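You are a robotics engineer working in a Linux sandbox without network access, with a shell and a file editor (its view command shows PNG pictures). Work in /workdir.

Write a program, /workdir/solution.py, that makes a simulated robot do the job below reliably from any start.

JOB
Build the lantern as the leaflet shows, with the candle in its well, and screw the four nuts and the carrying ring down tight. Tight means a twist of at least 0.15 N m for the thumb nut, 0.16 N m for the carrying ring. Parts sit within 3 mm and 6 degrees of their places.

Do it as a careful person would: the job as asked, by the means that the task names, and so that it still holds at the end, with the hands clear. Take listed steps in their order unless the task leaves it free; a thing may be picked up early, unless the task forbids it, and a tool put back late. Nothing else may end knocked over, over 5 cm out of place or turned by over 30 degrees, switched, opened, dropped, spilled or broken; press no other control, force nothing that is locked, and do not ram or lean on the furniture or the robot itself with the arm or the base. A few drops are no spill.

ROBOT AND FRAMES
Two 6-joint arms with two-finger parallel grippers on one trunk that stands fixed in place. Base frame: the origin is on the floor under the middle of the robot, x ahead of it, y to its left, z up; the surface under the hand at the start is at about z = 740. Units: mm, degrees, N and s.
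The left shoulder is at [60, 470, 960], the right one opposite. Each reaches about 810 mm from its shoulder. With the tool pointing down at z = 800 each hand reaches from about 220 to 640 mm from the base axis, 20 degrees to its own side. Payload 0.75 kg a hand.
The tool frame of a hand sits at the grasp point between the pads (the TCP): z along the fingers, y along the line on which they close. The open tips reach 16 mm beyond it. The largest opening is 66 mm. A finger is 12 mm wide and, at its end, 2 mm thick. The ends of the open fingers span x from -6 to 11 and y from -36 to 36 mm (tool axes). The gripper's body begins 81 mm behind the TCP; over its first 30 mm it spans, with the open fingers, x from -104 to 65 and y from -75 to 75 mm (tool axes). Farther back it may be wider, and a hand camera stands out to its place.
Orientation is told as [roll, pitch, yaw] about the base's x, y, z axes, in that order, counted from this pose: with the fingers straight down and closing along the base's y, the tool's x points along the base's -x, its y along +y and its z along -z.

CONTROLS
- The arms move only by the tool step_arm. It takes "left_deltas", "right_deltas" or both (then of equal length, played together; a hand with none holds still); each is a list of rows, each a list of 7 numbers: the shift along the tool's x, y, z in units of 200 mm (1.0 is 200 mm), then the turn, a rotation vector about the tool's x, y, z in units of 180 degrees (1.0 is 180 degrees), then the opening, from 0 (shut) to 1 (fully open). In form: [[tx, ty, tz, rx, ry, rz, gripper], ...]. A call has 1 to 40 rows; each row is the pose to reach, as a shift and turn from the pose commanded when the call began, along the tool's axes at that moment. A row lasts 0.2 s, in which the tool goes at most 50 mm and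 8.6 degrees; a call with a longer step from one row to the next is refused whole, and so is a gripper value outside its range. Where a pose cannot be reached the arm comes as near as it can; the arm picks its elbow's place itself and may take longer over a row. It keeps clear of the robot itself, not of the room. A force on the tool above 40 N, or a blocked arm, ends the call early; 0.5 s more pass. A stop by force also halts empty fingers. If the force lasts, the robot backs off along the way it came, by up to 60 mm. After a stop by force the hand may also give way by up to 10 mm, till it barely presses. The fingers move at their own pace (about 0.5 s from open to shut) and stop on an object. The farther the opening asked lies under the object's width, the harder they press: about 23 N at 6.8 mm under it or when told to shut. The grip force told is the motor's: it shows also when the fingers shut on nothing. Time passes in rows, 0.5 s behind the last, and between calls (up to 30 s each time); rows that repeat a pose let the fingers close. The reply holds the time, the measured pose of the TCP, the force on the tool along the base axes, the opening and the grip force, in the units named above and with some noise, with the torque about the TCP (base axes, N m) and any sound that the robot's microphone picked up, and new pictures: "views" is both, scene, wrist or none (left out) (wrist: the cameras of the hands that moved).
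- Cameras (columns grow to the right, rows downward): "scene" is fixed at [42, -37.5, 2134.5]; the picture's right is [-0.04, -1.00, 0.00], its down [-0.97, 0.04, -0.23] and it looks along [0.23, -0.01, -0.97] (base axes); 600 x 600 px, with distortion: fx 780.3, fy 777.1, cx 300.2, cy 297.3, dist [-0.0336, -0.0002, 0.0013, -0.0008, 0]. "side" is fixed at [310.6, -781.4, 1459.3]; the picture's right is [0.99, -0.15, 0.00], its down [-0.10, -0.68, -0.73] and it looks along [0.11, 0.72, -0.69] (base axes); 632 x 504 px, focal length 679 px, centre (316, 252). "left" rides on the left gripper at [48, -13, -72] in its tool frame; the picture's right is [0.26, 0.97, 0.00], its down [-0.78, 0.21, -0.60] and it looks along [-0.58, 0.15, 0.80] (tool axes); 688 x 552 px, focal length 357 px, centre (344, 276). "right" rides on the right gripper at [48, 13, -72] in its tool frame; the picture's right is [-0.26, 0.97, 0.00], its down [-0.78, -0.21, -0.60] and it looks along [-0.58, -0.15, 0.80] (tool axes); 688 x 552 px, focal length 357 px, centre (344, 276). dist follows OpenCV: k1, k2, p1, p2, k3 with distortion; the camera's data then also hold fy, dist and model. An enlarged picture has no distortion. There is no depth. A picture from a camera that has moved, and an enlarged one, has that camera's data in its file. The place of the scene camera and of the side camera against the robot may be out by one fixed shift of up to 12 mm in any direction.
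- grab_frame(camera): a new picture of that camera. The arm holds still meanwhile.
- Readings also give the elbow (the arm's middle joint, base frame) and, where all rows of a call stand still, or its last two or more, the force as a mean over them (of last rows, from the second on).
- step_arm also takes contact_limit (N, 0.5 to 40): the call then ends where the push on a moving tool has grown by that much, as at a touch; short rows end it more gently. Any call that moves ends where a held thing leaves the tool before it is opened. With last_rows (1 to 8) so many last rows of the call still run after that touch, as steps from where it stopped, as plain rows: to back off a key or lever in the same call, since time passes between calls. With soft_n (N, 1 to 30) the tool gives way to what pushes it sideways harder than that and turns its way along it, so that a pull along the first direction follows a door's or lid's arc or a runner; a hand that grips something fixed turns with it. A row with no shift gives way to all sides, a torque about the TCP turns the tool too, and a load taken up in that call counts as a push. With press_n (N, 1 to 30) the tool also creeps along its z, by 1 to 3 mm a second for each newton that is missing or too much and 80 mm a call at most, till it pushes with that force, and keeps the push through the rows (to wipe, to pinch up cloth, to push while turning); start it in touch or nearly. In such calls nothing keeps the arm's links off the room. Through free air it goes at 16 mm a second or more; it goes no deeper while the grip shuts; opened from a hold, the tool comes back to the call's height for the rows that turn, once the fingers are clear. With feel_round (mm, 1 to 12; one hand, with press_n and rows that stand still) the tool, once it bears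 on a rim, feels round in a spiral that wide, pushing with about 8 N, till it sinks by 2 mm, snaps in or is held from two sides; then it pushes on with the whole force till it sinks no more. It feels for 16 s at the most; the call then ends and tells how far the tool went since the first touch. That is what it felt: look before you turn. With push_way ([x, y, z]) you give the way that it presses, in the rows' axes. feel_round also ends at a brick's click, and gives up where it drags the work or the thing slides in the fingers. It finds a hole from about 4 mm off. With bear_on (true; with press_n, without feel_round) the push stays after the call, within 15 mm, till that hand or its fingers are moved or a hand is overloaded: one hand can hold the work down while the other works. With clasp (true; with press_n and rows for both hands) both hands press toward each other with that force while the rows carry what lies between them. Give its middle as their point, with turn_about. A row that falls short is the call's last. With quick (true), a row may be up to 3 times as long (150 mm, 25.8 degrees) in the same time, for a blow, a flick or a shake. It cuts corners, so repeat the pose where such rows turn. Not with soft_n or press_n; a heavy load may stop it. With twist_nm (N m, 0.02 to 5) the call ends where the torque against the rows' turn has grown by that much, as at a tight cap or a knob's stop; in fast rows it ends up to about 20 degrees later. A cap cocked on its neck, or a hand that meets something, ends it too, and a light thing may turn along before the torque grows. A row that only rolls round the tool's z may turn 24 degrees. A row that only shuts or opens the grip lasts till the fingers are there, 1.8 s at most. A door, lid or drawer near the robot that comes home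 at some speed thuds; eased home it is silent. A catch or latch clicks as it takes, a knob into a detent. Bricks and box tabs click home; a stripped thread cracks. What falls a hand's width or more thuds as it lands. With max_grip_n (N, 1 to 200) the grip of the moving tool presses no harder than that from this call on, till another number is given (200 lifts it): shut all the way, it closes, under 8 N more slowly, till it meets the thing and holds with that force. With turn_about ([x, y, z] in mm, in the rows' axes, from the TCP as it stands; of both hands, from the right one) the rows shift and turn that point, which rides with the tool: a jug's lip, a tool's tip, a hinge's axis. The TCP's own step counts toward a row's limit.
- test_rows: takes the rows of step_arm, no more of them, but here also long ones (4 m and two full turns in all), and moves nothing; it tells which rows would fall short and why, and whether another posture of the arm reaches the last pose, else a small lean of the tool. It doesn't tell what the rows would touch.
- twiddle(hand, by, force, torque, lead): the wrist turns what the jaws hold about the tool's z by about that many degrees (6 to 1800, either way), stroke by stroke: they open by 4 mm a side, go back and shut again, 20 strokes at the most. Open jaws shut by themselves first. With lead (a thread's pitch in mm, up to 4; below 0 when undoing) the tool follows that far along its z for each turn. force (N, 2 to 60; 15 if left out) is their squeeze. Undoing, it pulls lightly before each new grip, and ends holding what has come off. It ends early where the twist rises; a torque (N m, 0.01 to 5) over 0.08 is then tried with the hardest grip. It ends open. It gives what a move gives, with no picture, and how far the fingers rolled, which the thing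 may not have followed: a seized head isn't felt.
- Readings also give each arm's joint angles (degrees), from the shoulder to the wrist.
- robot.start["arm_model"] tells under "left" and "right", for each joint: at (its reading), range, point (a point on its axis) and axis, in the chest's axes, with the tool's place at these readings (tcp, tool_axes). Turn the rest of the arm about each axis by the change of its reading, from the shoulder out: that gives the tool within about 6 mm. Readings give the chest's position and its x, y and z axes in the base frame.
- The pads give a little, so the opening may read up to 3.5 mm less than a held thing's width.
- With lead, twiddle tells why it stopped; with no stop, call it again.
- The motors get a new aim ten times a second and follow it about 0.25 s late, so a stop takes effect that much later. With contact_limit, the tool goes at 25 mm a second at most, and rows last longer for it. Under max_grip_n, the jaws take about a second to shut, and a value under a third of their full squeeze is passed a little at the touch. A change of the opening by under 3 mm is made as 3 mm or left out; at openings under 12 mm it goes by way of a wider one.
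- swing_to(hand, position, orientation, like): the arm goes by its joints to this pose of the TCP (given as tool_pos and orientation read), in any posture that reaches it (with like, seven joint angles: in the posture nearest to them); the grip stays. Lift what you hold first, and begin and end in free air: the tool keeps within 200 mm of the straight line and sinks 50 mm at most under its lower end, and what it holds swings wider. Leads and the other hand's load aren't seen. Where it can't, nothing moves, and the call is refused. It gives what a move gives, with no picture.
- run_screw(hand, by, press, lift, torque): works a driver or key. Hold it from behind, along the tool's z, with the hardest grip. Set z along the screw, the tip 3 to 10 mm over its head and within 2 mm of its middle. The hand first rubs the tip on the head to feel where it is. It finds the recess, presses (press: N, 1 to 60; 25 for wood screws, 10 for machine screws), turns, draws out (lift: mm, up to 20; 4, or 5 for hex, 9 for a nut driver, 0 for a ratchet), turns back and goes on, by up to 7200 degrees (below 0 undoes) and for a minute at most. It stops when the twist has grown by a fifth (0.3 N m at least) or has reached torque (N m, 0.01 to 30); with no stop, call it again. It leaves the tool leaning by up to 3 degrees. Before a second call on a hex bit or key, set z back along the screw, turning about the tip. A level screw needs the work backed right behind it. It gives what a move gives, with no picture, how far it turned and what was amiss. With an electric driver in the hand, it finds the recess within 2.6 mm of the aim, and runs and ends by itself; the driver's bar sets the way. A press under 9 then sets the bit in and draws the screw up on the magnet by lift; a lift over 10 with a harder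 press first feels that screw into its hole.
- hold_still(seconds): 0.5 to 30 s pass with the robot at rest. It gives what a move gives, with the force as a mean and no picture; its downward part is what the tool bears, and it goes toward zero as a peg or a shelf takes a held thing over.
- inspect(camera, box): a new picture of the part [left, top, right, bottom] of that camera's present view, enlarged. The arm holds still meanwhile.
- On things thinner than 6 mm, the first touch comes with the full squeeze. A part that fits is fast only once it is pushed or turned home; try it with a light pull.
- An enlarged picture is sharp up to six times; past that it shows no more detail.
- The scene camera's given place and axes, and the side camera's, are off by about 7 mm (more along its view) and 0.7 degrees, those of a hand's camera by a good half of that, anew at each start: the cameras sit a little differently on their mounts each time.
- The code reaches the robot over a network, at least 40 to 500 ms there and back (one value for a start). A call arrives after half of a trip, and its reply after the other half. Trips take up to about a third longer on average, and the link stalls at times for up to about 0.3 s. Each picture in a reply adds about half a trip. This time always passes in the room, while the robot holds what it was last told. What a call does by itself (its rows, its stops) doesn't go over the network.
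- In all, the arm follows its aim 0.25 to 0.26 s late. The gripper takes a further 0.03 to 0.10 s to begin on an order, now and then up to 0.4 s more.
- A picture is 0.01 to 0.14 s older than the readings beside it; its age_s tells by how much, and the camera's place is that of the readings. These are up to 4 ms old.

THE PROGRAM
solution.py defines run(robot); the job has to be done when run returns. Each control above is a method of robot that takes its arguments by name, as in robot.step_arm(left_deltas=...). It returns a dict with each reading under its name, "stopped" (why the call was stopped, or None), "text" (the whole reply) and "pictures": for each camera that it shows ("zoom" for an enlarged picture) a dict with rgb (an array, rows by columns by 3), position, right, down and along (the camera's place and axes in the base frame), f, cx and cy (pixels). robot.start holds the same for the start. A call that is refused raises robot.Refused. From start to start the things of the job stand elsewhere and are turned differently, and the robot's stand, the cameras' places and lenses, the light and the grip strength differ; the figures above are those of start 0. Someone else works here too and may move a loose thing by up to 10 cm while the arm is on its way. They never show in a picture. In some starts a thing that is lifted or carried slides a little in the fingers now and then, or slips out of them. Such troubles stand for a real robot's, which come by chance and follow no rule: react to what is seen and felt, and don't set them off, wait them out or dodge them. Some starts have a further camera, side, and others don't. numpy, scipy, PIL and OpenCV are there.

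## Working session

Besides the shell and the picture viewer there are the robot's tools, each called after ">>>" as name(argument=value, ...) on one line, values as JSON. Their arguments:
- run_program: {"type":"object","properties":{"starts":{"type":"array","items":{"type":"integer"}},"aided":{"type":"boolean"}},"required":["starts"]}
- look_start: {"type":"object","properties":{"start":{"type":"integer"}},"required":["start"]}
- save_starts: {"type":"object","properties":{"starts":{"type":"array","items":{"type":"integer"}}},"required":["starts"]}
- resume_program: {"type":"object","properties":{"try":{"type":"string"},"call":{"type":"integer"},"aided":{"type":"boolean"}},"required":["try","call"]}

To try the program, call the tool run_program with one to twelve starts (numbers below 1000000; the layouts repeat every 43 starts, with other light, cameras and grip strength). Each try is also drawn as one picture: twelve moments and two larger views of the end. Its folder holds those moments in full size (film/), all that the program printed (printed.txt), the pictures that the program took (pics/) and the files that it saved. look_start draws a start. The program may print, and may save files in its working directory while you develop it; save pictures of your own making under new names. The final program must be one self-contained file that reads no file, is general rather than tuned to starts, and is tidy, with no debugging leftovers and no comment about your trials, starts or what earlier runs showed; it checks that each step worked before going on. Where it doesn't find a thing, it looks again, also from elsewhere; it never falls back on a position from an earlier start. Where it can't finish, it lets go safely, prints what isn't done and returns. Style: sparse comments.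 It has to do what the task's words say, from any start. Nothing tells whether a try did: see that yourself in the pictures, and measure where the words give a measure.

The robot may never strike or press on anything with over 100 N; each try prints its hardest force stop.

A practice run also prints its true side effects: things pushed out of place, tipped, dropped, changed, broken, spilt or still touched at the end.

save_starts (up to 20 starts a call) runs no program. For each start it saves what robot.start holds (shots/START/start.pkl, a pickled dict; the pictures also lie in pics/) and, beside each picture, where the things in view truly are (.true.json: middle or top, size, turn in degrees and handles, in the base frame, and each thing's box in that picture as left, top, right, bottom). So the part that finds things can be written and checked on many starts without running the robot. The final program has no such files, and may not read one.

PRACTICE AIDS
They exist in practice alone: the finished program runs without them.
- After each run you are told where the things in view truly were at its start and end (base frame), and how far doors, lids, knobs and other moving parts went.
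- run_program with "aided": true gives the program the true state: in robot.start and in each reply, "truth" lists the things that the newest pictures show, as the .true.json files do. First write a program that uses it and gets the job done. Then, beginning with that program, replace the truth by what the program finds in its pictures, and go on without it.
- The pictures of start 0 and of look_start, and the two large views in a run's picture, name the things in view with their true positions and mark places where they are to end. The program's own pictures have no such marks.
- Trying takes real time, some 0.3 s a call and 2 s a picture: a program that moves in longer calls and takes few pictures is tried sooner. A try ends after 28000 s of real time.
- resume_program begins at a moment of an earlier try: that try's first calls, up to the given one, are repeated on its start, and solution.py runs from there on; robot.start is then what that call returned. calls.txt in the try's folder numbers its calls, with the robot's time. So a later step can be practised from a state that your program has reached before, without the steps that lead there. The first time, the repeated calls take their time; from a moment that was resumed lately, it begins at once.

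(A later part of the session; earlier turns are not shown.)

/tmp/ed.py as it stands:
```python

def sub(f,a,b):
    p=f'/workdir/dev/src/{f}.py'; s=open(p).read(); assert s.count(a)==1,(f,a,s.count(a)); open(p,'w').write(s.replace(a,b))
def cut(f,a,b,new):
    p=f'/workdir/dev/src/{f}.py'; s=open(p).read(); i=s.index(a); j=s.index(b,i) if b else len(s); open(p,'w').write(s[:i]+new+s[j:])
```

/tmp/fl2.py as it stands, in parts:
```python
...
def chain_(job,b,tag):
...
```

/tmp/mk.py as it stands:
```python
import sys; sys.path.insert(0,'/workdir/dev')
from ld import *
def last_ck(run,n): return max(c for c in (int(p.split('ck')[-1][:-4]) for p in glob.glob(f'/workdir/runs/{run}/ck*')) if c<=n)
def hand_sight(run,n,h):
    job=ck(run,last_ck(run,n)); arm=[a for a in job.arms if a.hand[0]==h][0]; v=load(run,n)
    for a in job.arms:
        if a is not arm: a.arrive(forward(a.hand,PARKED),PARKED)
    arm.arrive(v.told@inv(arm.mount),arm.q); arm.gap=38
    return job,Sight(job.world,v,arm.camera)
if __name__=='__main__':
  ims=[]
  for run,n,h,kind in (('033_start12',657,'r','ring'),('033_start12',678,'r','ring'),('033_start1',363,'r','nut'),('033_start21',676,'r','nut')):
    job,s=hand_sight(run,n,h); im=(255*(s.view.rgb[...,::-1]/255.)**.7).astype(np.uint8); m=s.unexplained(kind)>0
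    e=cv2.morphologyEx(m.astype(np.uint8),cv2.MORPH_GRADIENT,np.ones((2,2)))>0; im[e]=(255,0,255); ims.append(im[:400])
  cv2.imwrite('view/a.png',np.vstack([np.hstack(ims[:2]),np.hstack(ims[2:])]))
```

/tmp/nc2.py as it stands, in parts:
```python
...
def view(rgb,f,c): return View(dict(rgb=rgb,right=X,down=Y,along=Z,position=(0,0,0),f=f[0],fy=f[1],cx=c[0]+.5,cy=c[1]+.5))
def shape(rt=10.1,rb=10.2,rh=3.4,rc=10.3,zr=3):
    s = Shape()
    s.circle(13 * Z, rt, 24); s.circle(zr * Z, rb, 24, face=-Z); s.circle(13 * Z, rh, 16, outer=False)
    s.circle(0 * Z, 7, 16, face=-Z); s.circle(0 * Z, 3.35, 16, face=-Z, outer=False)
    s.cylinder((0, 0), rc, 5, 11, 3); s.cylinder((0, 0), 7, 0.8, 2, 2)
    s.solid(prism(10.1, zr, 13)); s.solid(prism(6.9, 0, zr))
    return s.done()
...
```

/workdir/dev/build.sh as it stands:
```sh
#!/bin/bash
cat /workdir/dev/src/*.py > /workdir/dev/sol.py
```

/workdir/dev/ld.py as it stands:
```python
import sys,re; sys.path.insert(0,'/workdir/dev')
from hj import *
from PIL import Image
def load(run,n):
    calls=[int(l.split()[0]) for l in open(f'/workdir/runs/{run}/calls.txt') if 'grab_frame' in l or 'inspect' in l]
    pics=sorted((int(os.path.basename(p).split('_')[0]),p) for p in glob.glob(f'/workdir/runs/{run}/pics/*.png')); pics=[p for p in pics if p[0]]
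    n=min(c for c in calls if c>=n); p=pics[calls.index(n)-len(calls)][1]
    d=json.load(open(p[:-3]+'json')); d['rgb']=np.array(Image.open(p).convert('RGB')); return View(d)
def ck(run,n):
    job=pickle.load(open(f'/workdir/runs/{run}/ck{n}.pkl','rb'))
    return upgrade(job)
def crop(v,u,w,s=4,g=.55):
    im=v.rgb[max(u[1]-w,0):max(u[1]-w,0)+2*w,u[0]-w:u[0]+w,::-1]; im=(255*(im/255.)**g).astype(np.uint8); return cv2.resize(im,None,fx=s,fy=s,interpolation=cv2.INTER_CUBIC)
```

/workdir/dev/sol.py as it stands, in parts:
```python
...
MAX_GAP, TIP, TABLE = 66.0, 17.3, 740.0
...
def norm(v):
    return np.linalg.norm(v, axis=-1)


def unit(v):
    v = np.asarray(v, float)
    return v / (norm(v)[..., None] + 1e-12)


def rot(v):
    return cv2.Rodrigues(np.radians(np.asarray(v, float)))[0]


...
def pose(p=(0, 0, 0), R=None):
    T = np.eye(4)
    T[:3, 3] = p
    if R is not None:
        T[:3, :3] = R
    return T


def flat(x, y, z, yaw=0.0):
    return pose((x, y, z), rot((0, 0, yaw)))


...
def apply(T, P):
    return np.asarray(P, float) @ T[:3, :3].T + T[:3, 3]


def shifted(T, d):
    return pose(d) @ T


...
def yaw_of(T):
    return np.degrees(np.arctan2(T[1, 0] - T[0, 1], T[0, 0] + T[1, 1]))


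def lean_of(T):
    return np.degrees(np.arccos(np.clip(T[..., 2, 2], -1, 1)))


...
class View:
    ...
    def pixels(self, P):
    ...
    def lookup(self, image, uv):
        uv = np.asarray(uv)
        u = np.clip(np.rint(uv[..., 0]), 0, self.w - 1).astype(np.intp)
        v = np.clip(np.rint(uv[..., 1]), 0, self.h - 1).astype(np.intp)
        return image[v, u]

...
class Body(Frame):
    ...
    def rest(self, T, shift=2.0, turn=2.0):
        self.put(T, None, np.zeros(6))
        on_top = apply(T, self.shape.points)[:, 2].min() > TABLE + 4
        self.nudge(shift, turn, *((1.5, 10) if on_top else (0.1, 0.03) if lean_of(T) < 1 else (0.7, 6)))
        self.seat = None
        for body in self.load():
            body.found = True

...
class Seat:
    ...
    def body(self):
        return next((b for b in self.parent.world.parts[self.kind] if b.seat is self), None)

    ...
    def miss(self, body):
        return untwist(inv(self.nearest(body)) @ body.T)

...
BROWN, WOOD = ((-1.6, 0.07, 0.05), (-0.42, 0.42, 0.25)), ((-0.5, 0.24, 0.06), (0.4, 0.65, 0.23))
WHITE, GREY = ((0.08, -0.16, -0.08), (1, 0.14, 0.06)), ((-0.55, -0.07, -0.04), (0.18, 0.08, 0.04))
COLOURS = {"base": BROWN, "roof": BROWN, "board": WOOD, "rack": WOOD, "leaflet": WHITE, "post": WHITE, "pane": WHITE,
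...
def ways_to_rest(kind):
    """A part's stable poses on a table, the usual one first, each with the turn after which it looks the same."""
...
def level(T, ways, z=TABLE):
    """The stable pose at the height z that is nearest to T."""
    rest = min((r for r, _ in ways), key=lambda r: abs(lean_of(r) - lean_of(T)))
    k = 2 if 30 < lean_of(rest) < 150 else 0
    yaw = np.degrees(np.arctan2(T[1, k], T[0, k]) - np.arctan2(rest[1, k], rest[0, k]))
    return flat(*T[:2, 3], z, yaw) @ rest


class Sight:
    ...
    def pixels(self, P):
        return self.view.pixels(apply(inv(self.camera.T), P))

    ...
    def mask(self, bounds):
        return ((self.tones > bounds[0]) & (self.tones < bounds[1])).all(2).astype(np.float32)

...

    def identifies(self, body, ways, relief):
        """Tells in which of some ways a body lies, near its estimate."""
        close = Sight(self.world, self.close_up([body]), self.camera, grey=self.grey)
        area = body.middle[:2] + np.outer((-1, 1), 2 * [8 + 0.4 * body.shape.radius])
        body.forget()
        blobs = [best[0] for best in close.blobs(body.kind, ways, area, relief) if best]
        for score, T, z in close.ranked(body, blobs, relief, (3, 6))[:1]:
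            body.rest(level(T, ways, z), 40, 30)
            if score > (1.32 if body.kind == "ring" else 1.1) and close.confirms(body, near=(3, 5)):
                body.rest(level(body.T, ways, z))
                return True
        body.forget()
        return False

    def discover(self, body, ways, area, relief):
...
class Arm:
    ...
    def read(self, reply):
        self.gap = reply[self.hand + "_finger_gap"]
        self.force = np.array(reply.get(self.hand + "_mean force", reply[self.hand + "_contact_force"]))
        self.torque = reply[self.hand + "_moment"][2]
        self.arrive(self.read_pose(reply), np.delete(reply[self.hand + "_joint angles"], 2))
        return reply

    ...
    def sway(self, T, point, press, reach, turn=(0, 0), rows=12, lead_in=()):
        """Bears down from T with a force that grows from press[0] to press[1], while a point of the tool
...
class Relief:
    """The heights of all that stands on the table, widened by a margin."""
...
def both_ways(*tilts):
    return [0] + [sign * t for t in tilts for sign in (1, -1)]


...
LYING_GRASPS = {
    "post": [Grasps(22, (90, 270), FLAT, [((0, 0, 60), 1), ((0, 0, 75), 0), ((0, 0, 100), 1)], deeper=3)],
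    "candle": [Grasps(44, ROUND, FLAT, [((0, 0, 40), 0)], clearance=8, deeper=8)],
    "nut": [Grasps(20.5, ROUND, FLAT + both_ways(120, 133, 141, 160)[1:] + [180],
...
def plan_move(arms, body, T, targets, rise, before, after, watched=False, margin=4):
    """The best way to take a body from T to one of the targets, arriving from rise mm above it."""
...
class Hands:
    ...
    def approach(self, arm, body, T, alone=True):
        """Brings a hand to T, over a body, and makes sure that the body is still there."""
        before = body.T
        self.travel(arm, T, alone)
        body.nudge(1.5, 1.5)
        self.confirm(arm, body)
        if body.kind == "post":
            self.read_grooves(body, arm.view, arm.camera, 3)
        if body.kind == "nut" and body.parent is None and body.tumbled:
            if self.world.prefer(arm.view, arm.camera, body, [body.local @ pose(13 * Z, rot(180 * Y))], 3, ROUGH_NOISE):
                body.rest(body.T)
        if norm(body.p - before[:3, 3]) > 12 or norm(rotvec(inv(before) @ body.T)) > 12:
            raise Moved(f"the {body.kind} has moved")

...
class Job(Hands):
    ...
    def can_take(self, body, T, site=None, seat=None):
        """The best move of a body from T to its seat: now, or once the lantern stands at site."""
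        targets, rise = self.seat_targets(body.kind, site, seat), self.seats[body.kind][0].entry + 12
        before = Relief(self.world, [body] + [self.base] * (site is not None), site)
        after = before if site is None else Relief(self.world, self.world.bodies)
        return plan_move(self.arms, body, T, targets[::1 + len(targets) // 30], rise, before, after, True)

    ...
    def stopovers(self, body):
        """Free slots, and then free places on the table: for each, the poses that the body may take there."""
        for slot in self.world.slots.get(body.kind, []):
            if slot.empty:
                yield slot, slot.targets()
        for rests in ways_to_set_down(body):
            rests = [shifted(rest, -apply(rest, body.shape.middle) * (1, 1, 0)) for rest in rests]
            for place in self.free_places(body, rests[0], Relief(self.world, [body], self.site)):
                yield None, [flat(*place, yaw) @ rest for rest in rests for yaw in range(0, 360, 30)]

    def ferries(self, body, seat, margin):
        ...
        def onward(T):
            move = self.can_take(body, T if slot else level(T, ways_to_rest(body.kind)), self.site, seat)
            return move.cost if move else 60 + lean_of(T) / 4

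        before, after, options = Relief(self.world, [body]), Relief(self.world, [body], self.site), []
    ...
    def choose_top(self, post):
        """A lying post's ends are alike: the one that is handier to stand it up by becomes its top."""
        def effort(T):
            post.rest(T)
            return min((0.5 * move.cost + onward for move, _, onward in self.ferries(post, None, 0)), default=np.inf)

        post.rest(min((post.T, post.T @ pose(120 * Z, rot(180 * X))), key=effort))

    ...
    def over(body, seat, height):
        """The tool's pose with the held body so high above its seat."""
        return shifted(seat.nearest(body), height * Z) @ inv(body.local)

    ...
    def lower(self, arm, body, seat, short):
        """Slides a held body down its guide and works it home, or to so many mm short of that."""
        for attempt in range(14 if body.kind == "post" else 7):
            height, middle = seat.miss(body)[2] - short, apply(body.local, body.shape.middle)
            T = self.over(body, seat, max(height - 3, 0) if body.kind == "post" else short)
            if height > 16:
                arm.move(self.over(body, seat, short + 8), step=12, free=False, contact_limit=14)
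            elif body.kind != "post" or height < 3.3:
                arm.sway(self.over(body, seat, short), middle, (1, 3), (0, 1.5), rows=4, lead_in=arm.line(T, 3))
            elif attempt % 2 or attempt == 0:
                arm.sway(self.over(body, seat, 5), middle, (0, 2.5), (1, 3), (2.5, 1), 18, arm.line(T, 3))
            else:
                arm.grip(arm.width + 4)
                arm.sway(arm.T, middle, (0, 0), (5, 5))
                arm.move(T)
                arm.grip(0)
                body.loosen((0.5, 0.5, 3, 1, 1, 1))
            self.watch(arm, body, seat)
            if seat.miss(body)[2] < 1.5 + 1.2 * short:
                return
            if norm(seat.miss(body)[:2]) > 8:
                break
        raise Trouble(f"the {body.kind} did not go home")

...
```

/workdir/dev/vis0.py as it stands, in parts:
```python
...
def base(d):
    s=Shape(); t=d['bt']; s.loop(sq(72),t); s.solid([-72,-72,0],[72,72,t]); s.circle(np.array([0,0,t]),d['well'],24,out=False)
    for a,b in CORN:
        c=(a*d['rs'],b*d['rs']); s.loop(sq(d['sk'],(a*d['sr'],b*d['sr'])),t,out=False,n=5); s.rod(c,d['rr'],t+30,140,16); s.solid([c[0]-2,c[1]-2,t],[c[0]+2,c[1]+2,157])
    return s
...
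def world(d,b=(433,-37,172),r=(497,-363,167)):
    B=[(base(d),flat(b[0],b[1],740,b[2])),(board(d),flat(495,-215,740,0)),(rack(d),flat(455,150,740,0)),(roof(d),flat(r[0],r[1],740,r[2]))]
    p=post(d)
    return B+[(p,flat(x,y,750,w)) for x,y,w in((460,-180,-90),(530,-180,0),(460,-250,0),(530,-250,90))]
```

View /workdir/view/a.png

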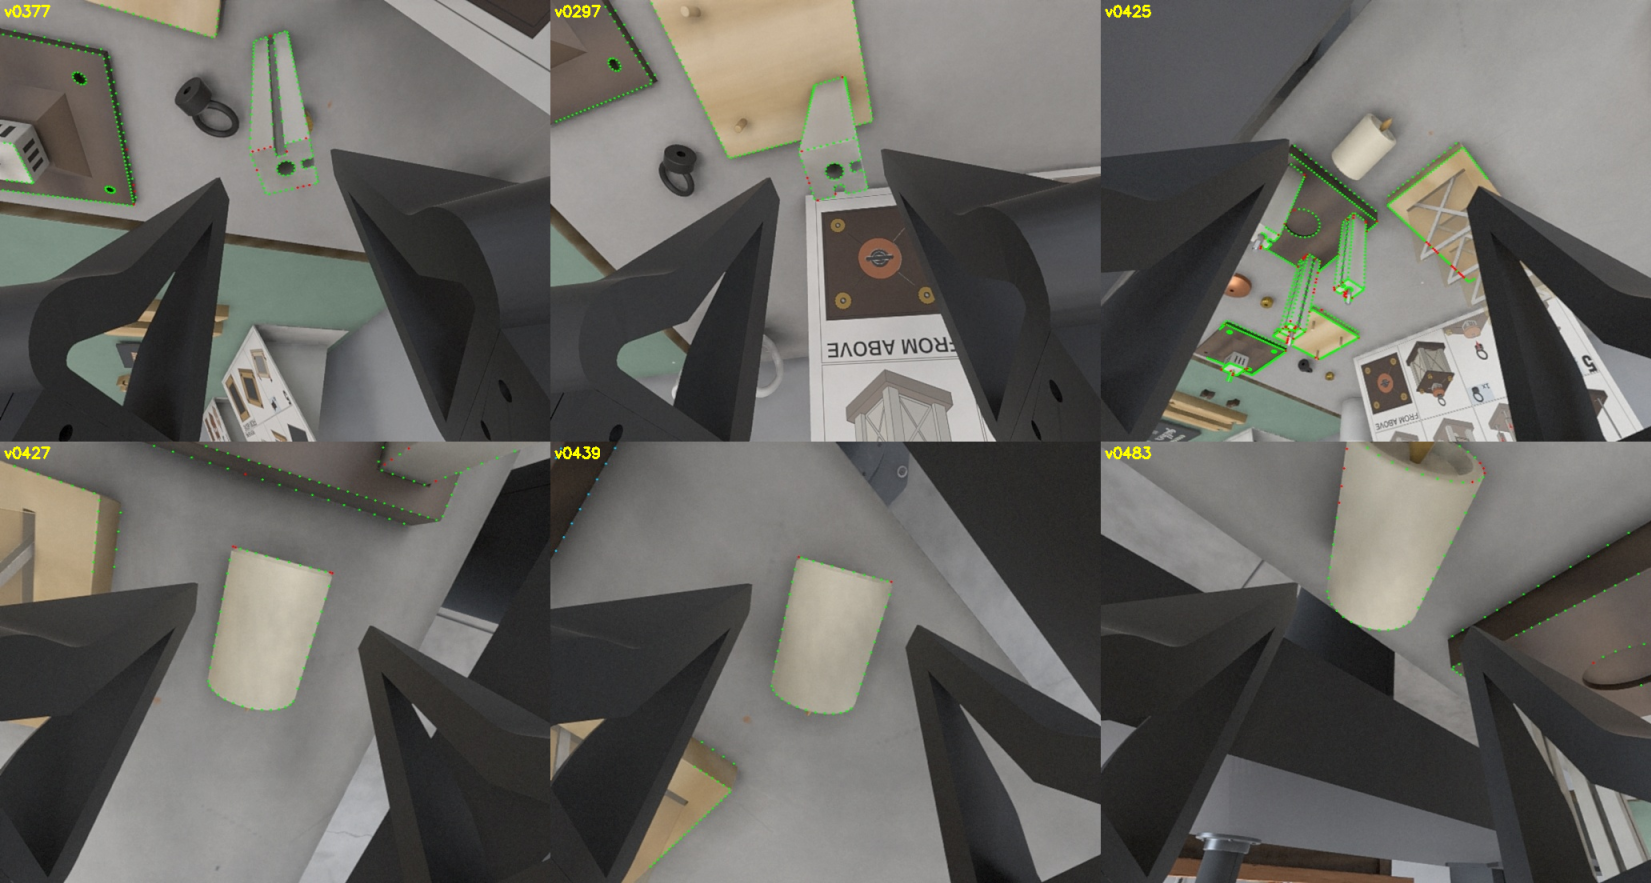

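```bash
cd /workdir; W=200 dev/lg 036_start37 330 340 -s | cut -c1-220; W=220 dev/lg 036_start39 383 470 | grep -v "^[0-9]* > \(search\|free_hands\|recover\)" | grep -v "IDENTIFY.*False" | head -60; W=220 dev/lg 036_start34 478 492 -s | head -40
```

```text
#330  R 16r [17.5,0.9,11.3,0.5,-0.6,-1.3,0] -> t636.4 [464.1,-238.4,859.4] [-7,-67.1,-82.1] F[-1.7,-1.2,1] M[0.02,-0.06,0.05] gap 21.3 g32.9
LOOK r v331 base+:0.98/117 roof:0.99/117 board:0.00/0! post:0.85/55 | at [468.7,-240.1,832.5] y1 true [461,-249,833] z772.0 y90 t179
#332  R 9r [5.2,0.2,-0.7,-0.6,0.4,0.2,0] -> t639.6 [464.2,-238.6,855.7] [-7,-66.9,-82.2] F[-4,-3.4,1.3] M[0,-0.01,-0.02] gap 21.3 g32.2
LOOK r v333 base+:0.97/125 roof:0.97/125 board:0.00/0! post:0.87/55 | at [468.4,-240.2,828.9] y1 true [461,-248,829] z769.0 y90 t179
> lower right post post 
#334  R {'contact_limit': 14} 2r [8.7,-0.1,3.8,0.1,-0.2,0.6,0] -> t641.5 [463.7,-238.2,854.5] [-6.2,-67.4,-82.7] F[-4.6,-4.1,11.6] M[-0.14,0.16,0.01] gap 21.3 g33.1
LOOK r v335 base+:0.98/127 roof:0.96/128 board:0.00/0! post:0.91/55 | at [468.4,-239.8,827.8] y1 true [461,-248,828] z768.0 y90 t180
#336  R {'contact_limit': 14} 2r [-0.8,1.1,2,0.3,-0.1,0.1,0] -> t643.3 [463.5,-238,854.5] [-5.8,-67.5,-83.2] F[-5,-3.2,12.1] M[-0.07,0.13,0.02] gap 21.3 g32.7
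LOOK r v337 base+:0.98/126 roof:0.97/126 board:0.00/0! post:0.91/55 | at [468.4,-239.2,828] y1 true [460,-248,828] z768.0 y90 t180
#338  R {'contact_limit': 14} 2r [-0.1,0,0.1,-0,-0.1,-0,0] -> t645.1 [463.5,-237.9,854.5] [-5.7,-67.5,-83.3] F[-3.7,-2.6,11] M[-0.1,0.15,0] gap 21.3 g33.4
LOOK r v339 base+:0.98/126 roof:0.98/126 board:0.00/0! post:0.89/55 | at [468.4,-239.3,828] y1 true [461,-248,828] z768.0 y90 t180
#340  R {'contact_limit': 14} 2r [-0,-0,-0,0,0.1,0,0] -> t646.8 [463.5,-237.9,854.5] [-5.7,-67.5,-83.4] F[-1.9,0.9,12.1] M[-0.09,0.17,-0.08] gap 21.3 g33.0
LOOK r v341 base+:0.98/126 roof:0.98/126 board:0.00/0! post:0.96/55 | at [468.4,-239.2,827.9] y1 true [461,-248,828] z768.0 y90 t180
383 TROUBLE the candle is not in the fingers
387 > install candle
387 DISCOVER candle False [269,28,797]
387 IDENTIFY candle True [274,260,761] lean 90 v392 candle:0.72/79 true [266,268,762] z731.0 y37 t90
387 DISCOVER candle True [274,260,761] candle:0.72/79
387 > examine candle
393 LOOK l v394 base+:0.89/221
393 IDENTIFY candle True [275,261,761] lean 90 v394 candle:0.86/66 true [266,268,762] z731.0 y37 t90
393 > ferry candle
393 TROUBLE the candle cannot be brought to its place
395 > install candle
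395 IDENTIFY candle True [265,272,761] lean 90 v399 candle:0.94/49 true [266,268,762] z731.0 y37 t90
395 DISCOVER candle True [265,272,761] candle:0.94/49
395 > examine candle
400 LOOK l v401 base+:0.92/215
400 IDENTIFY candle True [266,272,761] lean 90 v401 candle:0.86/87 true [266,268,762] z731.0 y37 t90
400 > ferry candle
400 PLAN candle left cost 6.3 tilt 22/22 camz 0.27 w44 spot [-2,-7,42] to [438,109,761]
402 LOOK l v403 candle:0.95/42 | at [265.2,272.6,762.2] y-142 true [266,268,762] z731.0 y37 t90
406 ! stopped in row 2 (left hand): the force on the tool passed its limit at 40 N (the readings are from after the stop); the commanded pose is now the measured one
408 > set_down left candle 
409 LOOK l v410 candle:0.81/42(s18) | at [403.3,129.1,783.4] y-130 true [403,124,784] z752.0 y53 t89
415 LOOK l v416 candle:0.93/46 | at [406.7,129.4,762] y-120 true [406,125,762] z731.0 y59 t90
415 CHECKPOINT 416 t817.3 candle
415 > install candle
415 > ferry candle
415 PLAN candle left cost 0.7 tilt 1/0 camz 0.00 w44 spot [-0,-8,40] to [474,85,761]
417 LOOK l v418 base+:1.00/15 candle:0.73/86 | at [407.1,129.1,761] y-120 true [406,125,762] z731.0 y59 t90
422 > set_down left candle 
423 LOOK l v424 candle:0.87/84 | at [438.1,105.8,781.9] y-120 true [437,101,782] z750.0 y58 t89
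429 LOOK l v430 candle:0.68/87 | at [436.6,94.6,760.7] y-121 true [435,90,762] z734.0 y59 t90
429 CHECKPOINT 430 t840.8 candle
429 > install candle
429 > ferry candle
429 PLAN candle left cost 13.8 tilt 26/65 camz -0.91 w44 spot [-0,-7,37] to [417,8,740]
431 LOOK l v432 base+:0.89/47 candle:0.92/48 | at [436.4,94.8,761.7] y-121 true [435,90,762] z734.0 y59 t90
436 > set_down left candle 
437 LOOK l v438 base+:0.92/142 candle:0.81/42 | at [417.4,8.4,805.8] y-30 true [415,4,805] z767.0 y77 t1
443 LOOK l v444 base+:0.90/113 roof:0.84/161 candle:0.88/60 | at [418,6.3,778.1] y-30 true [416,2,778] z740.0 y78 t0
443 CHECKPOINT 444 t873.4 candle
443 > install candle
443 PLAN candle left cost 2.2 tilt 0/0 camz 0.00 w44 spot [0,0,42] to [269,28,759]
445 LOOK l v446 base+:0.54/41! candle:0.98/83 | at [418.2,6.5,778.1] y-30 true [416,2,778] z740.0 y78 t0
451 ! heard: thud | stopped in row 7 (left hand): the held thing left the tool; the commanded pose is now the measured one
451 TROUBLE the arm was stopped on its way
455 > install candle
455 IDENTIFY candle True [365,106,761] lean 90 v459 candle:0.95/43 true [364,101,762] z731.0 y24 t90
455 DISCOVER candle True [365,106,761] candle:0.95/43
455 > examine candle
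460 LOOK l v461 base+:0.92/534
460 IDENTIFY candle True [366,106,761] lean 90 v461 candle:0.89/89 true [364,101,762] z731.0 y24 t90
460 > ferry candle
460 TROUBLE the candle cannot be brought to its place
462 > install candle
462 IDENTIFY candle True [371,93,761] lean 90 v466 candle:0.93/43 true [364,101,762] z731.0 y24 t90
462 DISCOVER candle True [371,93,761] candle:0.93/43
462 > examine candle
467 LOOK l v468 base+:0.91/515
467 IDENTIFY candle True [366,106,761] lean 90 v468 candle:0.89/89 true [364,101,762] z731.0 y24 t90
467 > ferry candle
#478  L 1r [-1.3,1.5,-2.9,-0.4,-0.2,-0.1,0] -> t857.8 [239.5,134.2,766] [1.5,-15.8,-153] F[-0.4,1.5,4.6] M[-0.03,-0.07,0.03] gap 42.5 g32.1
#479  L 2r [0,0,0,0,0,0,58] -> t859.0 [239.5,134.3,765.9] [1.5,-15.8,-153] F[-0.94,0.89,1.32] M[-0.02,0,-0.01] gap 57.5 g0.1
#480  L 4r [-12.1,5.3,-53,-1.3,0.3,-0,58] -> t860.5 [240.1,135.5,811.3] [1.2,-15.7,-152.9] F[0.9,-0.1,-1.9] M[-0.06,-0.04,0.02] gap 57.5 g0.0
LOOK l v481 base+:0.97/30 candle:0.81/47 | at [243,139.1,761.9] y-60 true [258,148,762] z736.0 y-60 t90
CHECKPOINT 481 t860.5 candle
> install candle
> search 
> ferry candle
PLAN candle left cost 1.0 tilt 16/16 camz -0.28 w44 spot [-0,-8,42] to [275,147,761]
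#482  L 3r [0.8,-1.2,7.2,1.3,0.8,-0.1,60] -> t866.1 [242.8,134.9,812.4] [1.4,-14.9,-152.7] F[-0.7,0.9,0.5] M[0.04,0.06,0.01] gap 60.5 g0.0
LOOK l v483 base+:0.97/37 candle:0.84/50 | at [242.9,139.3,762] y-60 true [258,148,762] z736.0 y-60 t90
#484  L 4r [8.4,-3.9,42.3,0.5,-0.1,0.3,60] -> t867.9 [242,133.1,771.7] [1.3,-14.6,-153] F[0.3,0.5,0.6] M[0.06,0.03,-0.03] gap 60.5 g0.2
#485  L 3r [0.5,-1.2,4.5,0.2,-0.2,0,60] -> t869.1 [239.7,133.9,766.1] [1,-15,-153.3] F[-0.3,-0.7,1.7] M[0.02,0.05,-0.05] gap 60.5 g0.1
#486  L 2r [0,0,0,0,0,0,0] -> t870.9 [239.7,133.9,766] [1,-15,-153.3] F[0.6,-0.45,1.84] M[0.12,-0.1,-0.07] gap 42.5 g32.6
#487  L 3r [-6.1,6.1,-31.2,-1.3,0.3,0.2,0] -> t872.1 [240.1,135.8,786.4] [0.5,-14.8,-152.9] F[-0.1,0.8,-3.2] M[-0.04,-0.02,0.03] gap 42.5 g32.9
> set_down left candle 
#488  L 3r [-6,7.8,7.5,0.7,0.1,-0.6,0] -> t874.3 [244.5,114.5,800.5] [2.7,-14.6,-152.5] F[0.8,0.7,4.5] M[0.07,0,-0.03] gap 0.0 g25.5
! stopped in row 3 (left hand): the held thing left the tool; the commanded pose is now the measured one
TROUBLE the arm was stopped on its way
> recover
> free_hands
#489  L 1r [0,0,0,0,0,0,0] -> t875.2 [244.6,114.4,800.6] [2.8,-14.6,-152.5] F[-0.04,0.59,3.82] M[0.02,-0.03,0.02] gap 0.0 g25.7
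#490  L 2r [0,0,0,0,0,0,12] -> t876.4 [244.7,114.1,800.8] [2.8,-14.6,-152.5] F[-0.28,0.67,0.67] M[-0.02,-0.01,0] gap 12.0 g0.0
#491  L 5r [-11.6,5.3,-54.7,-0.9,0.4,-0.3,12] -> t878.0 [245.4,115.7,848.5] [2.4,-14.3,-152.1] F[-0.4,-0.3,-2.3] M[-0.05,0.01,0.01] gap 12.0 g0.0
#492  L 31r [77.1,-518.9,-324.2,-31.3,17.3,-169.1,12] -> t884.9 [126.3,659.7,1113.5] [6,-6.3,20] F[0.9,1.1,0.7] M[0.07,-0.04,0.02] gap 12.0 g0.1
> install candle
> search 
IDENTIFY candle True [248,114,761] lean 90 v496 candle:0.96/48 true [263,123,762] z732.0 y121 t90
DISCOVER candle True [248,114,761] candle:0.96/48
> examine candle
```

```bash
cd /workdir; cat > /tmp/e.py <<'E'
exec(open('/tmp/ed.py').read())
sub('80_job','post.T @ pose(120 * Z, rot(180 * X))','post.T @ pose(120 * Z, rot(180 * Y))')
sub('70_hands','''        if body.kind == "post":
            self.read_grooves''','''        if body.kind == "post" and lean_of(body.T) < 30:
            self.read_grooves''')
sub('80_job','''            if slot.empty:
''','''            if slot.empty and lean_of(body.T) < 30:
''')
sub('80_job','''            move = self.can_take(body, T if slot else level(T, ways_to_rest(body.kind)), self.site, seat)
            return move.cost if move else 60 + lean_of(T) / 4
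''','''            T = T if slot else level(T, ways_to_rest(body.kind))
            move = self.can_take(body, T, self.site, seat)
            if not move and body.kind in ("post", "candle") and lean_of(T) > 30:
                stands = [flat(*apply(T, body.shape.middle)[:2], TABLE, yaw) for yaw in range(0, 360, 30)]
                move = plan_move(self.arms, body, T, stands, 30, after, after)
                return 45 + move.cost if move else 100
            return move.cost if move else 60 + lean_of(T) / 4
''')
sub('60_plan','[((0, 0, 60), 1), ((0, 0, 75), 0), ((0, 0, 100), 1)], deeper=3)','''[((0, 0, 60), 1), ((0, 0, 75), 0), ((0, 0, 100), 1)],
                    [(0, turn) for turn in both_ways(14, 28)], deeper=3)''')
sub('80_job','''        for attempt in range(14 if body.kind == "post" else 7):
            height, middle = seat.miss(body)[2] - short, apply(body.local, body.shape.middle)
            T = self.over(body, seat, max(height - 3, 0) if body.kind == "post" else short)
            if height > 16:
                arm.move(self.over(body, seat, short + 8), step=12, free=False, contact_limit=14)
''','''        height = np.inf
        for attempt in range(14 if body.kind == "post" else 7):
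            before, height, middle = height, seat.miss(body)[2] - short, apply(body.local, body.shape.middle)
            T = self.over(body, seat, max(height - 3, 0) if body.kind == "post" else short)
            if 16 < height < before - 2:
                arm.move(self.over(body, seat, short + 8), step=12, free=False, contact_limit=14)
            elif height > 16:
                arm.sway(self.over(body, seat, short + height - 2), middle, (1, 4), (1, 3), (2, 1))
''')
E
python3 /tmp/e.py; bash dev/build.sh; cat > /tmp/c35.py <<'E'
exec(open('/tmp/fl2.py').read().split('if __name__')[0])
job=ck('036_start35',219); w=job.world
post=min(w.parts['post'],key=lambda b:norm(b.middle-(290,-129,751))); print(post.middle,np.round(post.T,2))
for b in w.bodies: print(b.kind,np.round(b.middle),round(yaw_of(b.T)),round(lean_of(b.T)))
chain_(job,post,'real')
E
python3 /tmp/c35.py
```

```text
[ 289.81 -128.54  750.87] [[   0.3    -0.      0.95  232.66]
 [   0.95    0.     -0.3  -110.28]
 [   0.      1.      0.    750.87]
 [   0.      0.      0.      1.  ]]
base [321.  10. 819.] -1 0
post [270. -39. 819.] -1 0
post [ 432. -187.  751.] -25 90
post [ 290. -129.  751.] 72 90
post [ 491. -282.  759.] 173 95
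board [ 546. -169.  758.] 0 0
rack [507. 196. 750.] 0 0
roof [ 587. -329.  774.] 33 0
pane [432. 197. 803.] 90 0
pane [482. 196. 803.] 90 0
pane [532. 196. 803.] 90 0
pane [582. 196. 803.] 90 0
nut [350. 144. 746.] 0 0
nut [ 352. -128.  747.] 0 0
nut [ 312. -258.  747.] 0 0
nut [ 400. -255.  747.] -30 0
cowl [400. 314. 748.] 0 0
candle [ 303. -173.  778.] -30 0
ring [ 637. -188.  748.] -65 104
leaflet [760. 139. 870.] 4 0
real [r c19 14/0 camz -0.0 [-0.0, -3.0, 100.0] -> [392.0, -452.0, 751.0] lean 90] [r c8 35/55 camz -0.6 [-0.0, -2.0, 73.0] -> [314.0, -316.0, 740.0] lean 0] SEAT c2 0/0 camz -0.0 9s
```

```bash
cd /workdir; cat > /tmp/fl3.py <<'E'
exec(open('/tmp/mk.py').read().split('if __name__')[0])
ims=[]
for run,n,h,mid,yaw in (('036_start34',425,'l',(276,114),3),('036_start39',394,'l',(275,261),38),('036_start39',401,'l',(266,272),38),('036_start39',461,'l',(366,106),25)):
    job,s=hand_sight(run,n,h); c=job.world.one('candle'); rest=ways_to_rest('candle')[1][0]
    T=flat(0,0,0,yaw)@rest; T=shifted(T,np.r_[mid,761.6]-apply(T,c.shape.middle))
    u=s.pixels(apply(T,c.shape.middle)).astype(int)
    im=crop(s.view,u,60,3,.8); ims.append(cv2.resize(im,(360,360)))
    for k,TT in enumerate((T,T@pose(62*Z,rot(180*Y)))):
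        P=apply(TT,np.outer((65,68,71,74),Z)); print(run,n,k,np.round(s.view.lookup(s.tones,s.pixels(P)),2).tolist())
cv2.imwrite('view/a.png',np.hstack(ims))
E
python3 /tmp/fl3.py
```

```text
036_start34 425 0 [[0.33000001311302185, 0.12999999523162842, 0.03999999910593033], [0.33000001311302185, 0.12999999523162842, 0.029999999329447746], [-0.3700000047683716, 0.11999999731779099, 0.03999999910593033], [-0.800000011920929, 0.019999999552965164, 0.019999999552965164]]
036_start34 425 1 [[-0.44999998807907104, 0.8399999737739563, 0.25999999046325684], [-0.25, 0.8700000047683716, 0.25999999046325684], [-0.1899999976158142, 0.8299999833106995, 0.25], [-0.10999999940395355, 0.699999988079071, 0.2199999988079071]]
036_start39 394 0 [[0.4099999964237213, 0.11999999731779099, 0.029999999329447746], [0.4099999964237213, 0.11999999731779099, 0.029999999329447746], [-0.03999999910593033, 0.14000000059604645, 0.03999999910593033], [-0.8399999737739563, 0.18000000715255737, 0.09000000357627869]]
036_start39 394 1 [[-0.3100000023841858, 0.8500000238418579, 0.25999999046325684], [-0.11999999731779099, 0.8299999833106995, 0.25999999046325684], [-0.05999999865889549, 0.8500000238418579, 0.25], [0.019999999552965164, 0.6700000166893005, 0.20999999344348907]]
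036_start39 401 0 [[0.4099999964237213, 0.11999999731779099, 0.029999999329447746], [0.41999998688697815, 0.11999999731779099, 0.029999999329447746], [0.41999998688697815, 0.12999999523162842, 0.029999999329447746], [0.41999998688697815, 0.11999999731779099, 0.029999999329447746]]
036_start39 401 1 [[-0.550000011920929, 0.029999999329447746, 0.009999999776482582], [-0.6000000238418579, 0.029999999329447746, 0.019999999552965164], [-0.6499999761581421, 0.07000000029802322, 0.05000000074505806], [-0.6800000071525574, 0.6100000143051147, 0.3700000047683716]]
036_start39 461 0 [[0.3799999952316284, 0.11999999731779099, 0.029999999329447746], [0.3799999952316284, 0.11999999731779099, 0.029999999329447746], [0.38999998569488525, 0.12999999523162842, 0.029999999329447746], [0.38999998569488525, 0.11999999731779099, 0.029999999329447746]]
036_start39 461 1 [[-0.27000001072883606, 0.009999999776482582, -0.0], [-0.20999999344348907, -0.0, -0.0], [-0.20000000298023224, 0.009999999776482582, 0.0], [-0.1899999976158142, 0.009999999776482582, 0.009999999776482582]]
```

View /workdir/view/a.png

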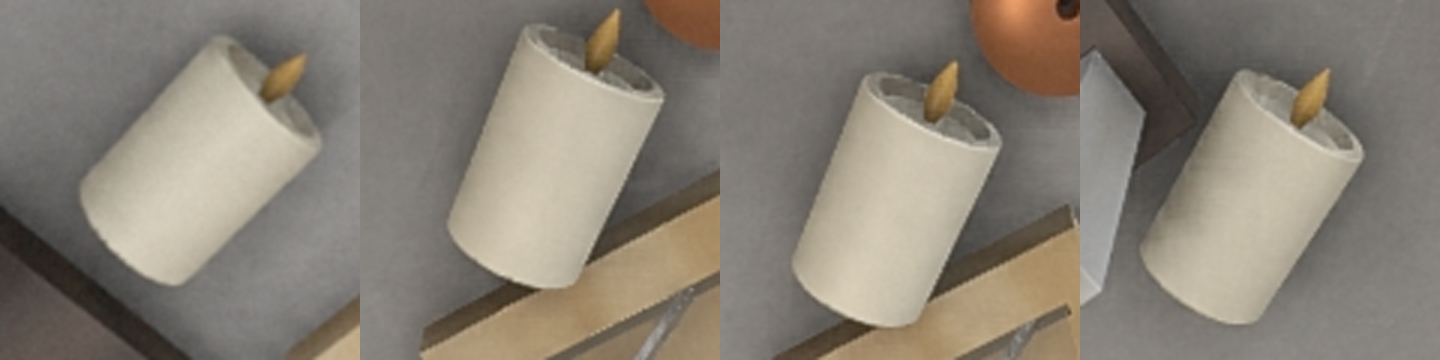

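```bash
cd /workdir; cat > /tmp/e.py <<'E'
exec(open('/tmp/ed.py').read())
sub('45_find','''WHITE, GREY =''','''FLAME = ((-1, 0.66, 0.15), (0.5, 1.2, 0.33))
WHITE, GREY =''')
sub('45_find','''                body.rest(level(body.T, ways, z))
                return True
''','''                body.rest(level(body.T, ways, z))
                if body.kind == "candle" and lean_of(body.T) > 30:
                    body.rest(max((body.T, body.T @ pose(62 * Z, rot(180 * Y))), key=close.glow))
                return True
''')
sub('45_find','''    def identifies(self''','''    def glow(self, T):
        """How well a flame shows where a candle at T has it. One that does not show points away."""
        flame = self.view.lookup(self.mask(FLAME), self.pixels(apply(T, np.outer((65, 68, 71), Z))))
        return flame.mean() + 0.1 * T[:3, 2] @ unit(T[:3, 3] - self.camera.p)

    def identifies(self''')
E
python3 /tmp/e.py; bash dev/build.sh; cat > /tmp/c36.py <<'E'
exec(open('/tmp/fl2.py').read().split('if __name__')[0])
import copy
kind=sys.argv[1]; r=np.random.default_rng(3)
for run,n in ((('036_start34',401),('036_start39',None)) if kind=='candle' else (('035_start33',178),('035_start31',93))):
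    if n is None: n=max(int(m) for m in re.findall(r'CHECKPOINT (\d+) t\S+ post',open(f'runs/{run}/log.txt').read()))
    for k in range(12):
        job=ck(run,n); b=[x for x in job.world.parts[kind] if x.seat is None][0]; src=b.p; rest=ways_to_rest(kind)[1][0]; rel=Relief(job.world,[b])
        while 1:
            p=src+r.uniform(0,1)*(job.base.p-src)+r.normal(0,70,3); p[2]=TABLE
            T=flat(*p,r.uniform(0,360))@shifted(rest,-apply(rest,b.shape.middle)*(1,1,0))
            P=apply(T,b.shape.skin)
            if rel.height(P,0).max()<TABLE+1 and P[:,0].min()>job.front: break
        b.rest(T); chain_(job,b,f'{run} {np.round(p[:2])} y{np.degrees(np.arctan2(T[1,2],T[0,2])):.0f}')
E
(python3 /tmp/c36.py post > /tmp/o1 2>&1 & python3 /tmp/c36.py candle > /tmp/o2 2>&1; wait); cat /tmp/o1 /tmp/o2 | sed -E 's/\[-?[0-9.]+, -?[0-9.]+, [0-9.]+\] -> /->/g; s/\.0,/,/g' | cut -c1-260
```

```text
035_start33 [ 523. -118.] y165 [r c8 35/55 camz -0.6 ->[488, -364, 740.0] lean 0] SEAT c2 0/0 camz -0.0 2s
035_start33 [ 424. -291.] y-11 [r c11 35/55 camz -0.6 ->[368, -268, 740.0] lean 0] SEAT c1 0/0 camz -0.0 2s
035_start33 [ 368. -153.] y-118 [r c16 12/78 camz 0.2 ->[272, -220, 740.0] lean 0] SEAT c2 0/0 camz -0.0 4s
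035_start33 [438. -58.] y-71 [r c9 35/55 camz -0.6 ->[428, -88, 740.0] lean 0] SEAT c2 0/0 camz -0.0 2s
035_start33 [327. 125.] y83 [l c32 14/90 camz 0.0 ->[416, 248, 740.0] lean 0] SEAT c3 12/12 camz -0.2 10s
035_start33 [ 377. -139.] y-155 [r c10 25/65 camz 0.4 ->[356, -184, 740.0] lean 0] SEAT c2 0/0 camz -0.0 2s
035_start33 [510.  -3.] y116 [l c7 25/25 camz -0.4 ->[564, -58, 751.0] lean 90] [l c8 35/55 camz -0.6 ->[440, -100, 740.0] lean 0] SEAT c1 0/0 camz 0.0 7s
035_start33 [573. -86.] y69 [r c8 35/55 camz -0.6 ->[488, -364, 740.0] lean 0] SEAT c2 0/0 camz -0.0 4s
035_start33 [ 459. -106.] y151 [r c11 35/55 camz -0.6 ->[272, -220, 740.0] lean 0] SEAT c2 0/0 camz -0.0 2s
035_start33 [448. -17.] y96 [r c9 35/55 camz -0.6 ->[428, -88, 740.0] lean 0] SEAT c2 0/0 camz -0.0 2s
035_start33 [449.  -9.] y-103 [r c11 25/65 camz 0.4 ->[452, -52, 740.0] lean 0] SEAT c2 0/0 camz -0.0 2s
035_start33 [ 301. -138.] y-167 [r c35 14/90 camz -0.0 ->[476, -316, 740.0] lean 0] SEAT c2 0/0 camz -0.0 6s
035_start31 [464. -56.] y140 [r c13 25/65 camz 0.4 ->[362, -220, 740.0] lean 0] SEAT c2 12/12 camz -0.2 2s
035_start31 [ 391. -186.] y-62 [r c8 45/45 camz -0.7 ->[362, -232, 740.0] lean 0] SEAT c1 0/0 camz -0.0 2s
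035_start31 [ 733. -211.] y6 Trouble('the post cannot be brought to its place') 8s
035_start31 [443. -20.] y-134 [r c19 14/0 camz 0.0 ->[266, -448, 751.0] lean 90] [r c9 35/55 camz 0.6 ->[338, -304, 740.0] lean 0] SEAT c1 0/0 camz 0.0 7s
035_start31 [504. -29.] y-116 [r c9 25/65 camz -0.4 ->[386, -184, 740.0] lean 0] SEAT c1 0/0 camz -0.0 6s
035_start31 [ 644. -171.] y-73 Trouble('the post cannot be brought to its place') 8s
035_start31 [ 393. -207.] y-111 [r c11 35/55 camz -0.6 ->[350, -256, 740.0] lean 0] SEAT c1 0/0 camz -0.0 2s
035_start31 [498. -96.] y30 [r c9 25/65 camz -0.4 ->[362, -220, 740.0] lean 0] SEAT c2 12/12 camz -0.2 2s
035_start31 [ 338. -133.] y144 [r c9 35/55 camz 0.6 ->[362, -232, 740.0] lean 0] SEAT c1 0/0 camz -0.0 2s
035_start31 [ 497. -121.] y173 [r c11 35/55 camz -0.6 ->[314, -220, 740.0] lean 0] SEAT c2 0/0 camz -0.0 5s
035_start31 [ 442. -204.] y-64 [r c8 25/65 camz -0.4 ->[362, -292, 740.0] lean 0] SEAT c1 0/0 camz -0.0 2s
035_start31 [482. -47.] y-176 [r c11 35/55 camz -0.6 ->[314, -220, 740.0] lean 0] SEAT c2 0/0 camz -0.0 2s
036_start34 [412.  32.] y165 [r c6 22/22 camz 0.3 ->[278, -266, 761.0] lean 90] [r c10 45/45 camz 0.7 ->[338, -268, 740.0] lean 0] SEAT c1 0/0 camz 0.0 6s
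036_start34 [ 325. -154.] y-11 [r c12 38/55 camz 0.6 ->[338, -268, 740.0] lean 0] SEAT c1 0/0 camz 0.0 1s
036_start34 [280. 123.] y52 [l c15 29/65 camz 0.4 ->[230, 152, 740.0] lean 0] SEAT c1 0/0 camz 0.0 1s
036_start34 [306. 181.] y83 [l c12 45/45 camz 0.7 ->[470, -64, 740.0] lean 0] SEAT c1 0/0 camz 0.0 1s
036_start34 [307. 243.] y116 [l c13 38/55 camz 0.6 ->[494, -100, 740.0] lean 0] SEAT c1 0/0 camz 0.0 1s
036_start34 [309. 181.] y-5 [l c6 22/22 camz -0.3 ->[518, 34, 761.0] lean 90] [r c8 45/45 camz -0.7 ->[494, -100, 740.0] lean 0] SEAT c1 0/0 camz 0.0 5s
036_start34 [278. 195.] y96 [l c13 38/55 camz 0.6 ->[494, -100, 740.0] lean 0] SEAT c1 0/0 camz 0.0 1s
036_start34 [225. 149.] y112 [l c10 22/22 camz -0.3 ->[518, 34, 761.0] lean 90] [r c8 45/45 camz -0.7 ->[494, -100, 740.0] lean 0] SEAT c1 0/0 camz 0.0 5s
036_start34 [279. 152.] y112 [l c14 38/55 camz 0.6 ->[494, -100, 740.0] lean 0] SEAT c1 0/0 camz 0.0 1s
036_start34 [283. 110.] y140 [l c10 19/19 camz -0.2 ->[434, 58, 761.0] lean 90] [r c11 38/55 camz 0.6 ->[434, -100, 740.0] lean 0] SEAT c1 0/0 camz 0.0 5s
036_start34 [253.  96.] y-37 [l c10 22/22 camz -0.3 ->[415, 5, 761.0] lean 90] [r c7 45/45 camz -0.7 ->[338, -268, 740.0] lean 0] SEAT c1 0/0 camz 0.0 5s
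036_start34 [220. 108.] y90 [l c7 19/19 camz 0.2 ->[254, 138, 761.0] lean 90] [l c13 35/55 camz 0.6 ->[230, 176, 740.0] lean 0] SEAT c1 0/0 camz 0.0 5s
036_start39 [342. 140.] y-116 [l c7 15/15 camz -0.0 ->[441, 142, 761.0] lean 90] [r c10 45/45 camz -0.7 ->[441, 92, 740.0] lean 0] SEAT c1 0/0 camz -0.0 6s
036_start39 [222. 198.] y-92 [l c6 15/15 camz -0.0 ->[441, 142, 761.0] lean 90] [r c10 45/45 camz -0.7 ->[441, 92, 740.0] lean 0] SEAT c1 0/0 camz -0.0 6s
036_start39 [238. 162.] y-60 [l c10 15/15 camz 0.0 ->[470, 71, 761.0] lean 90] [l c10 35/55 camz 0.6 ->[453, 80, 740.0] lean 0] SEAT c1 0/0 camz 0.0 7s
036_start39 [303. 151.] y-150 [l c9 19/19 camz -0.2 ->[467, 32, 761.0] lean 90] [r c10 25/65 camz 0.4 ->[465, 92, 740.0] lean 0] SEAT c1 0/0 camz 0.0 4s
036_start39 [257. 186.] y-70 [l c12 29/29 camz -0.4 ->[410, -1, 761.0] lean 90] [l c9 45/45 camz -0.7 ->[417, 92, 740.0] lean 0] SEAT c1 0/0 camz 0.0 5s
036_start39 [221. 185.] y32 [l c2 12/12 camz -0.2 ->[446, 35, 761.0] lean 90] [l c8 45/45 camz 0.7 ->[465, 92, 740.0] lean 0] SEAT c1 0/0 camz 0.0 4s
036_start39 [242. 191.] y48 [l c2 12/12 camz -0.2 ->[446, 35, 761.0] lean 90] [l c8 45/45 camz 0.7 ->[465, 92, 740.0] lean 0] SEAT c1 0/0 camz 0.0 4s
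036_start39 [268. 179.] y118 [l c5 12/12 camz -0.2 ->[429, -6, 761.0] lean 90] [l c10 45/45 camz -0.7 ->[417, 92, 740.0] lean 0] SEAT c1 0/0 camz 0.0 6s
036_start39 [213. 189.] y91 Trouble('the candle cannot be brought to its place') 3s
036_start39 [235. 138.] y169 [l c7 15/15 camz 0.0 ->[467, 32, 761.0] lean 90] [r c10 25/65 camz 0.4 ->[465, 92, 740.0] lean 0] SEAT c1 0/0 camz 0.0 6s
036_start39 [387. 158.] y-5 [l c14 38/55 camz 0.6 ->[513, 128, 740.0] lean 0] SEAT c1 0/0 camz -0.0 2s
036_start39 [225. 185.] y101 [l c8 22/22 camz 0.3 ->[467, 32, 761.0] lean 90] [r c10 25/65 camz 0.4 ->[465, 92, 740.0] lean 0] SEAT c1 0/0 camz 0.0 4s
```

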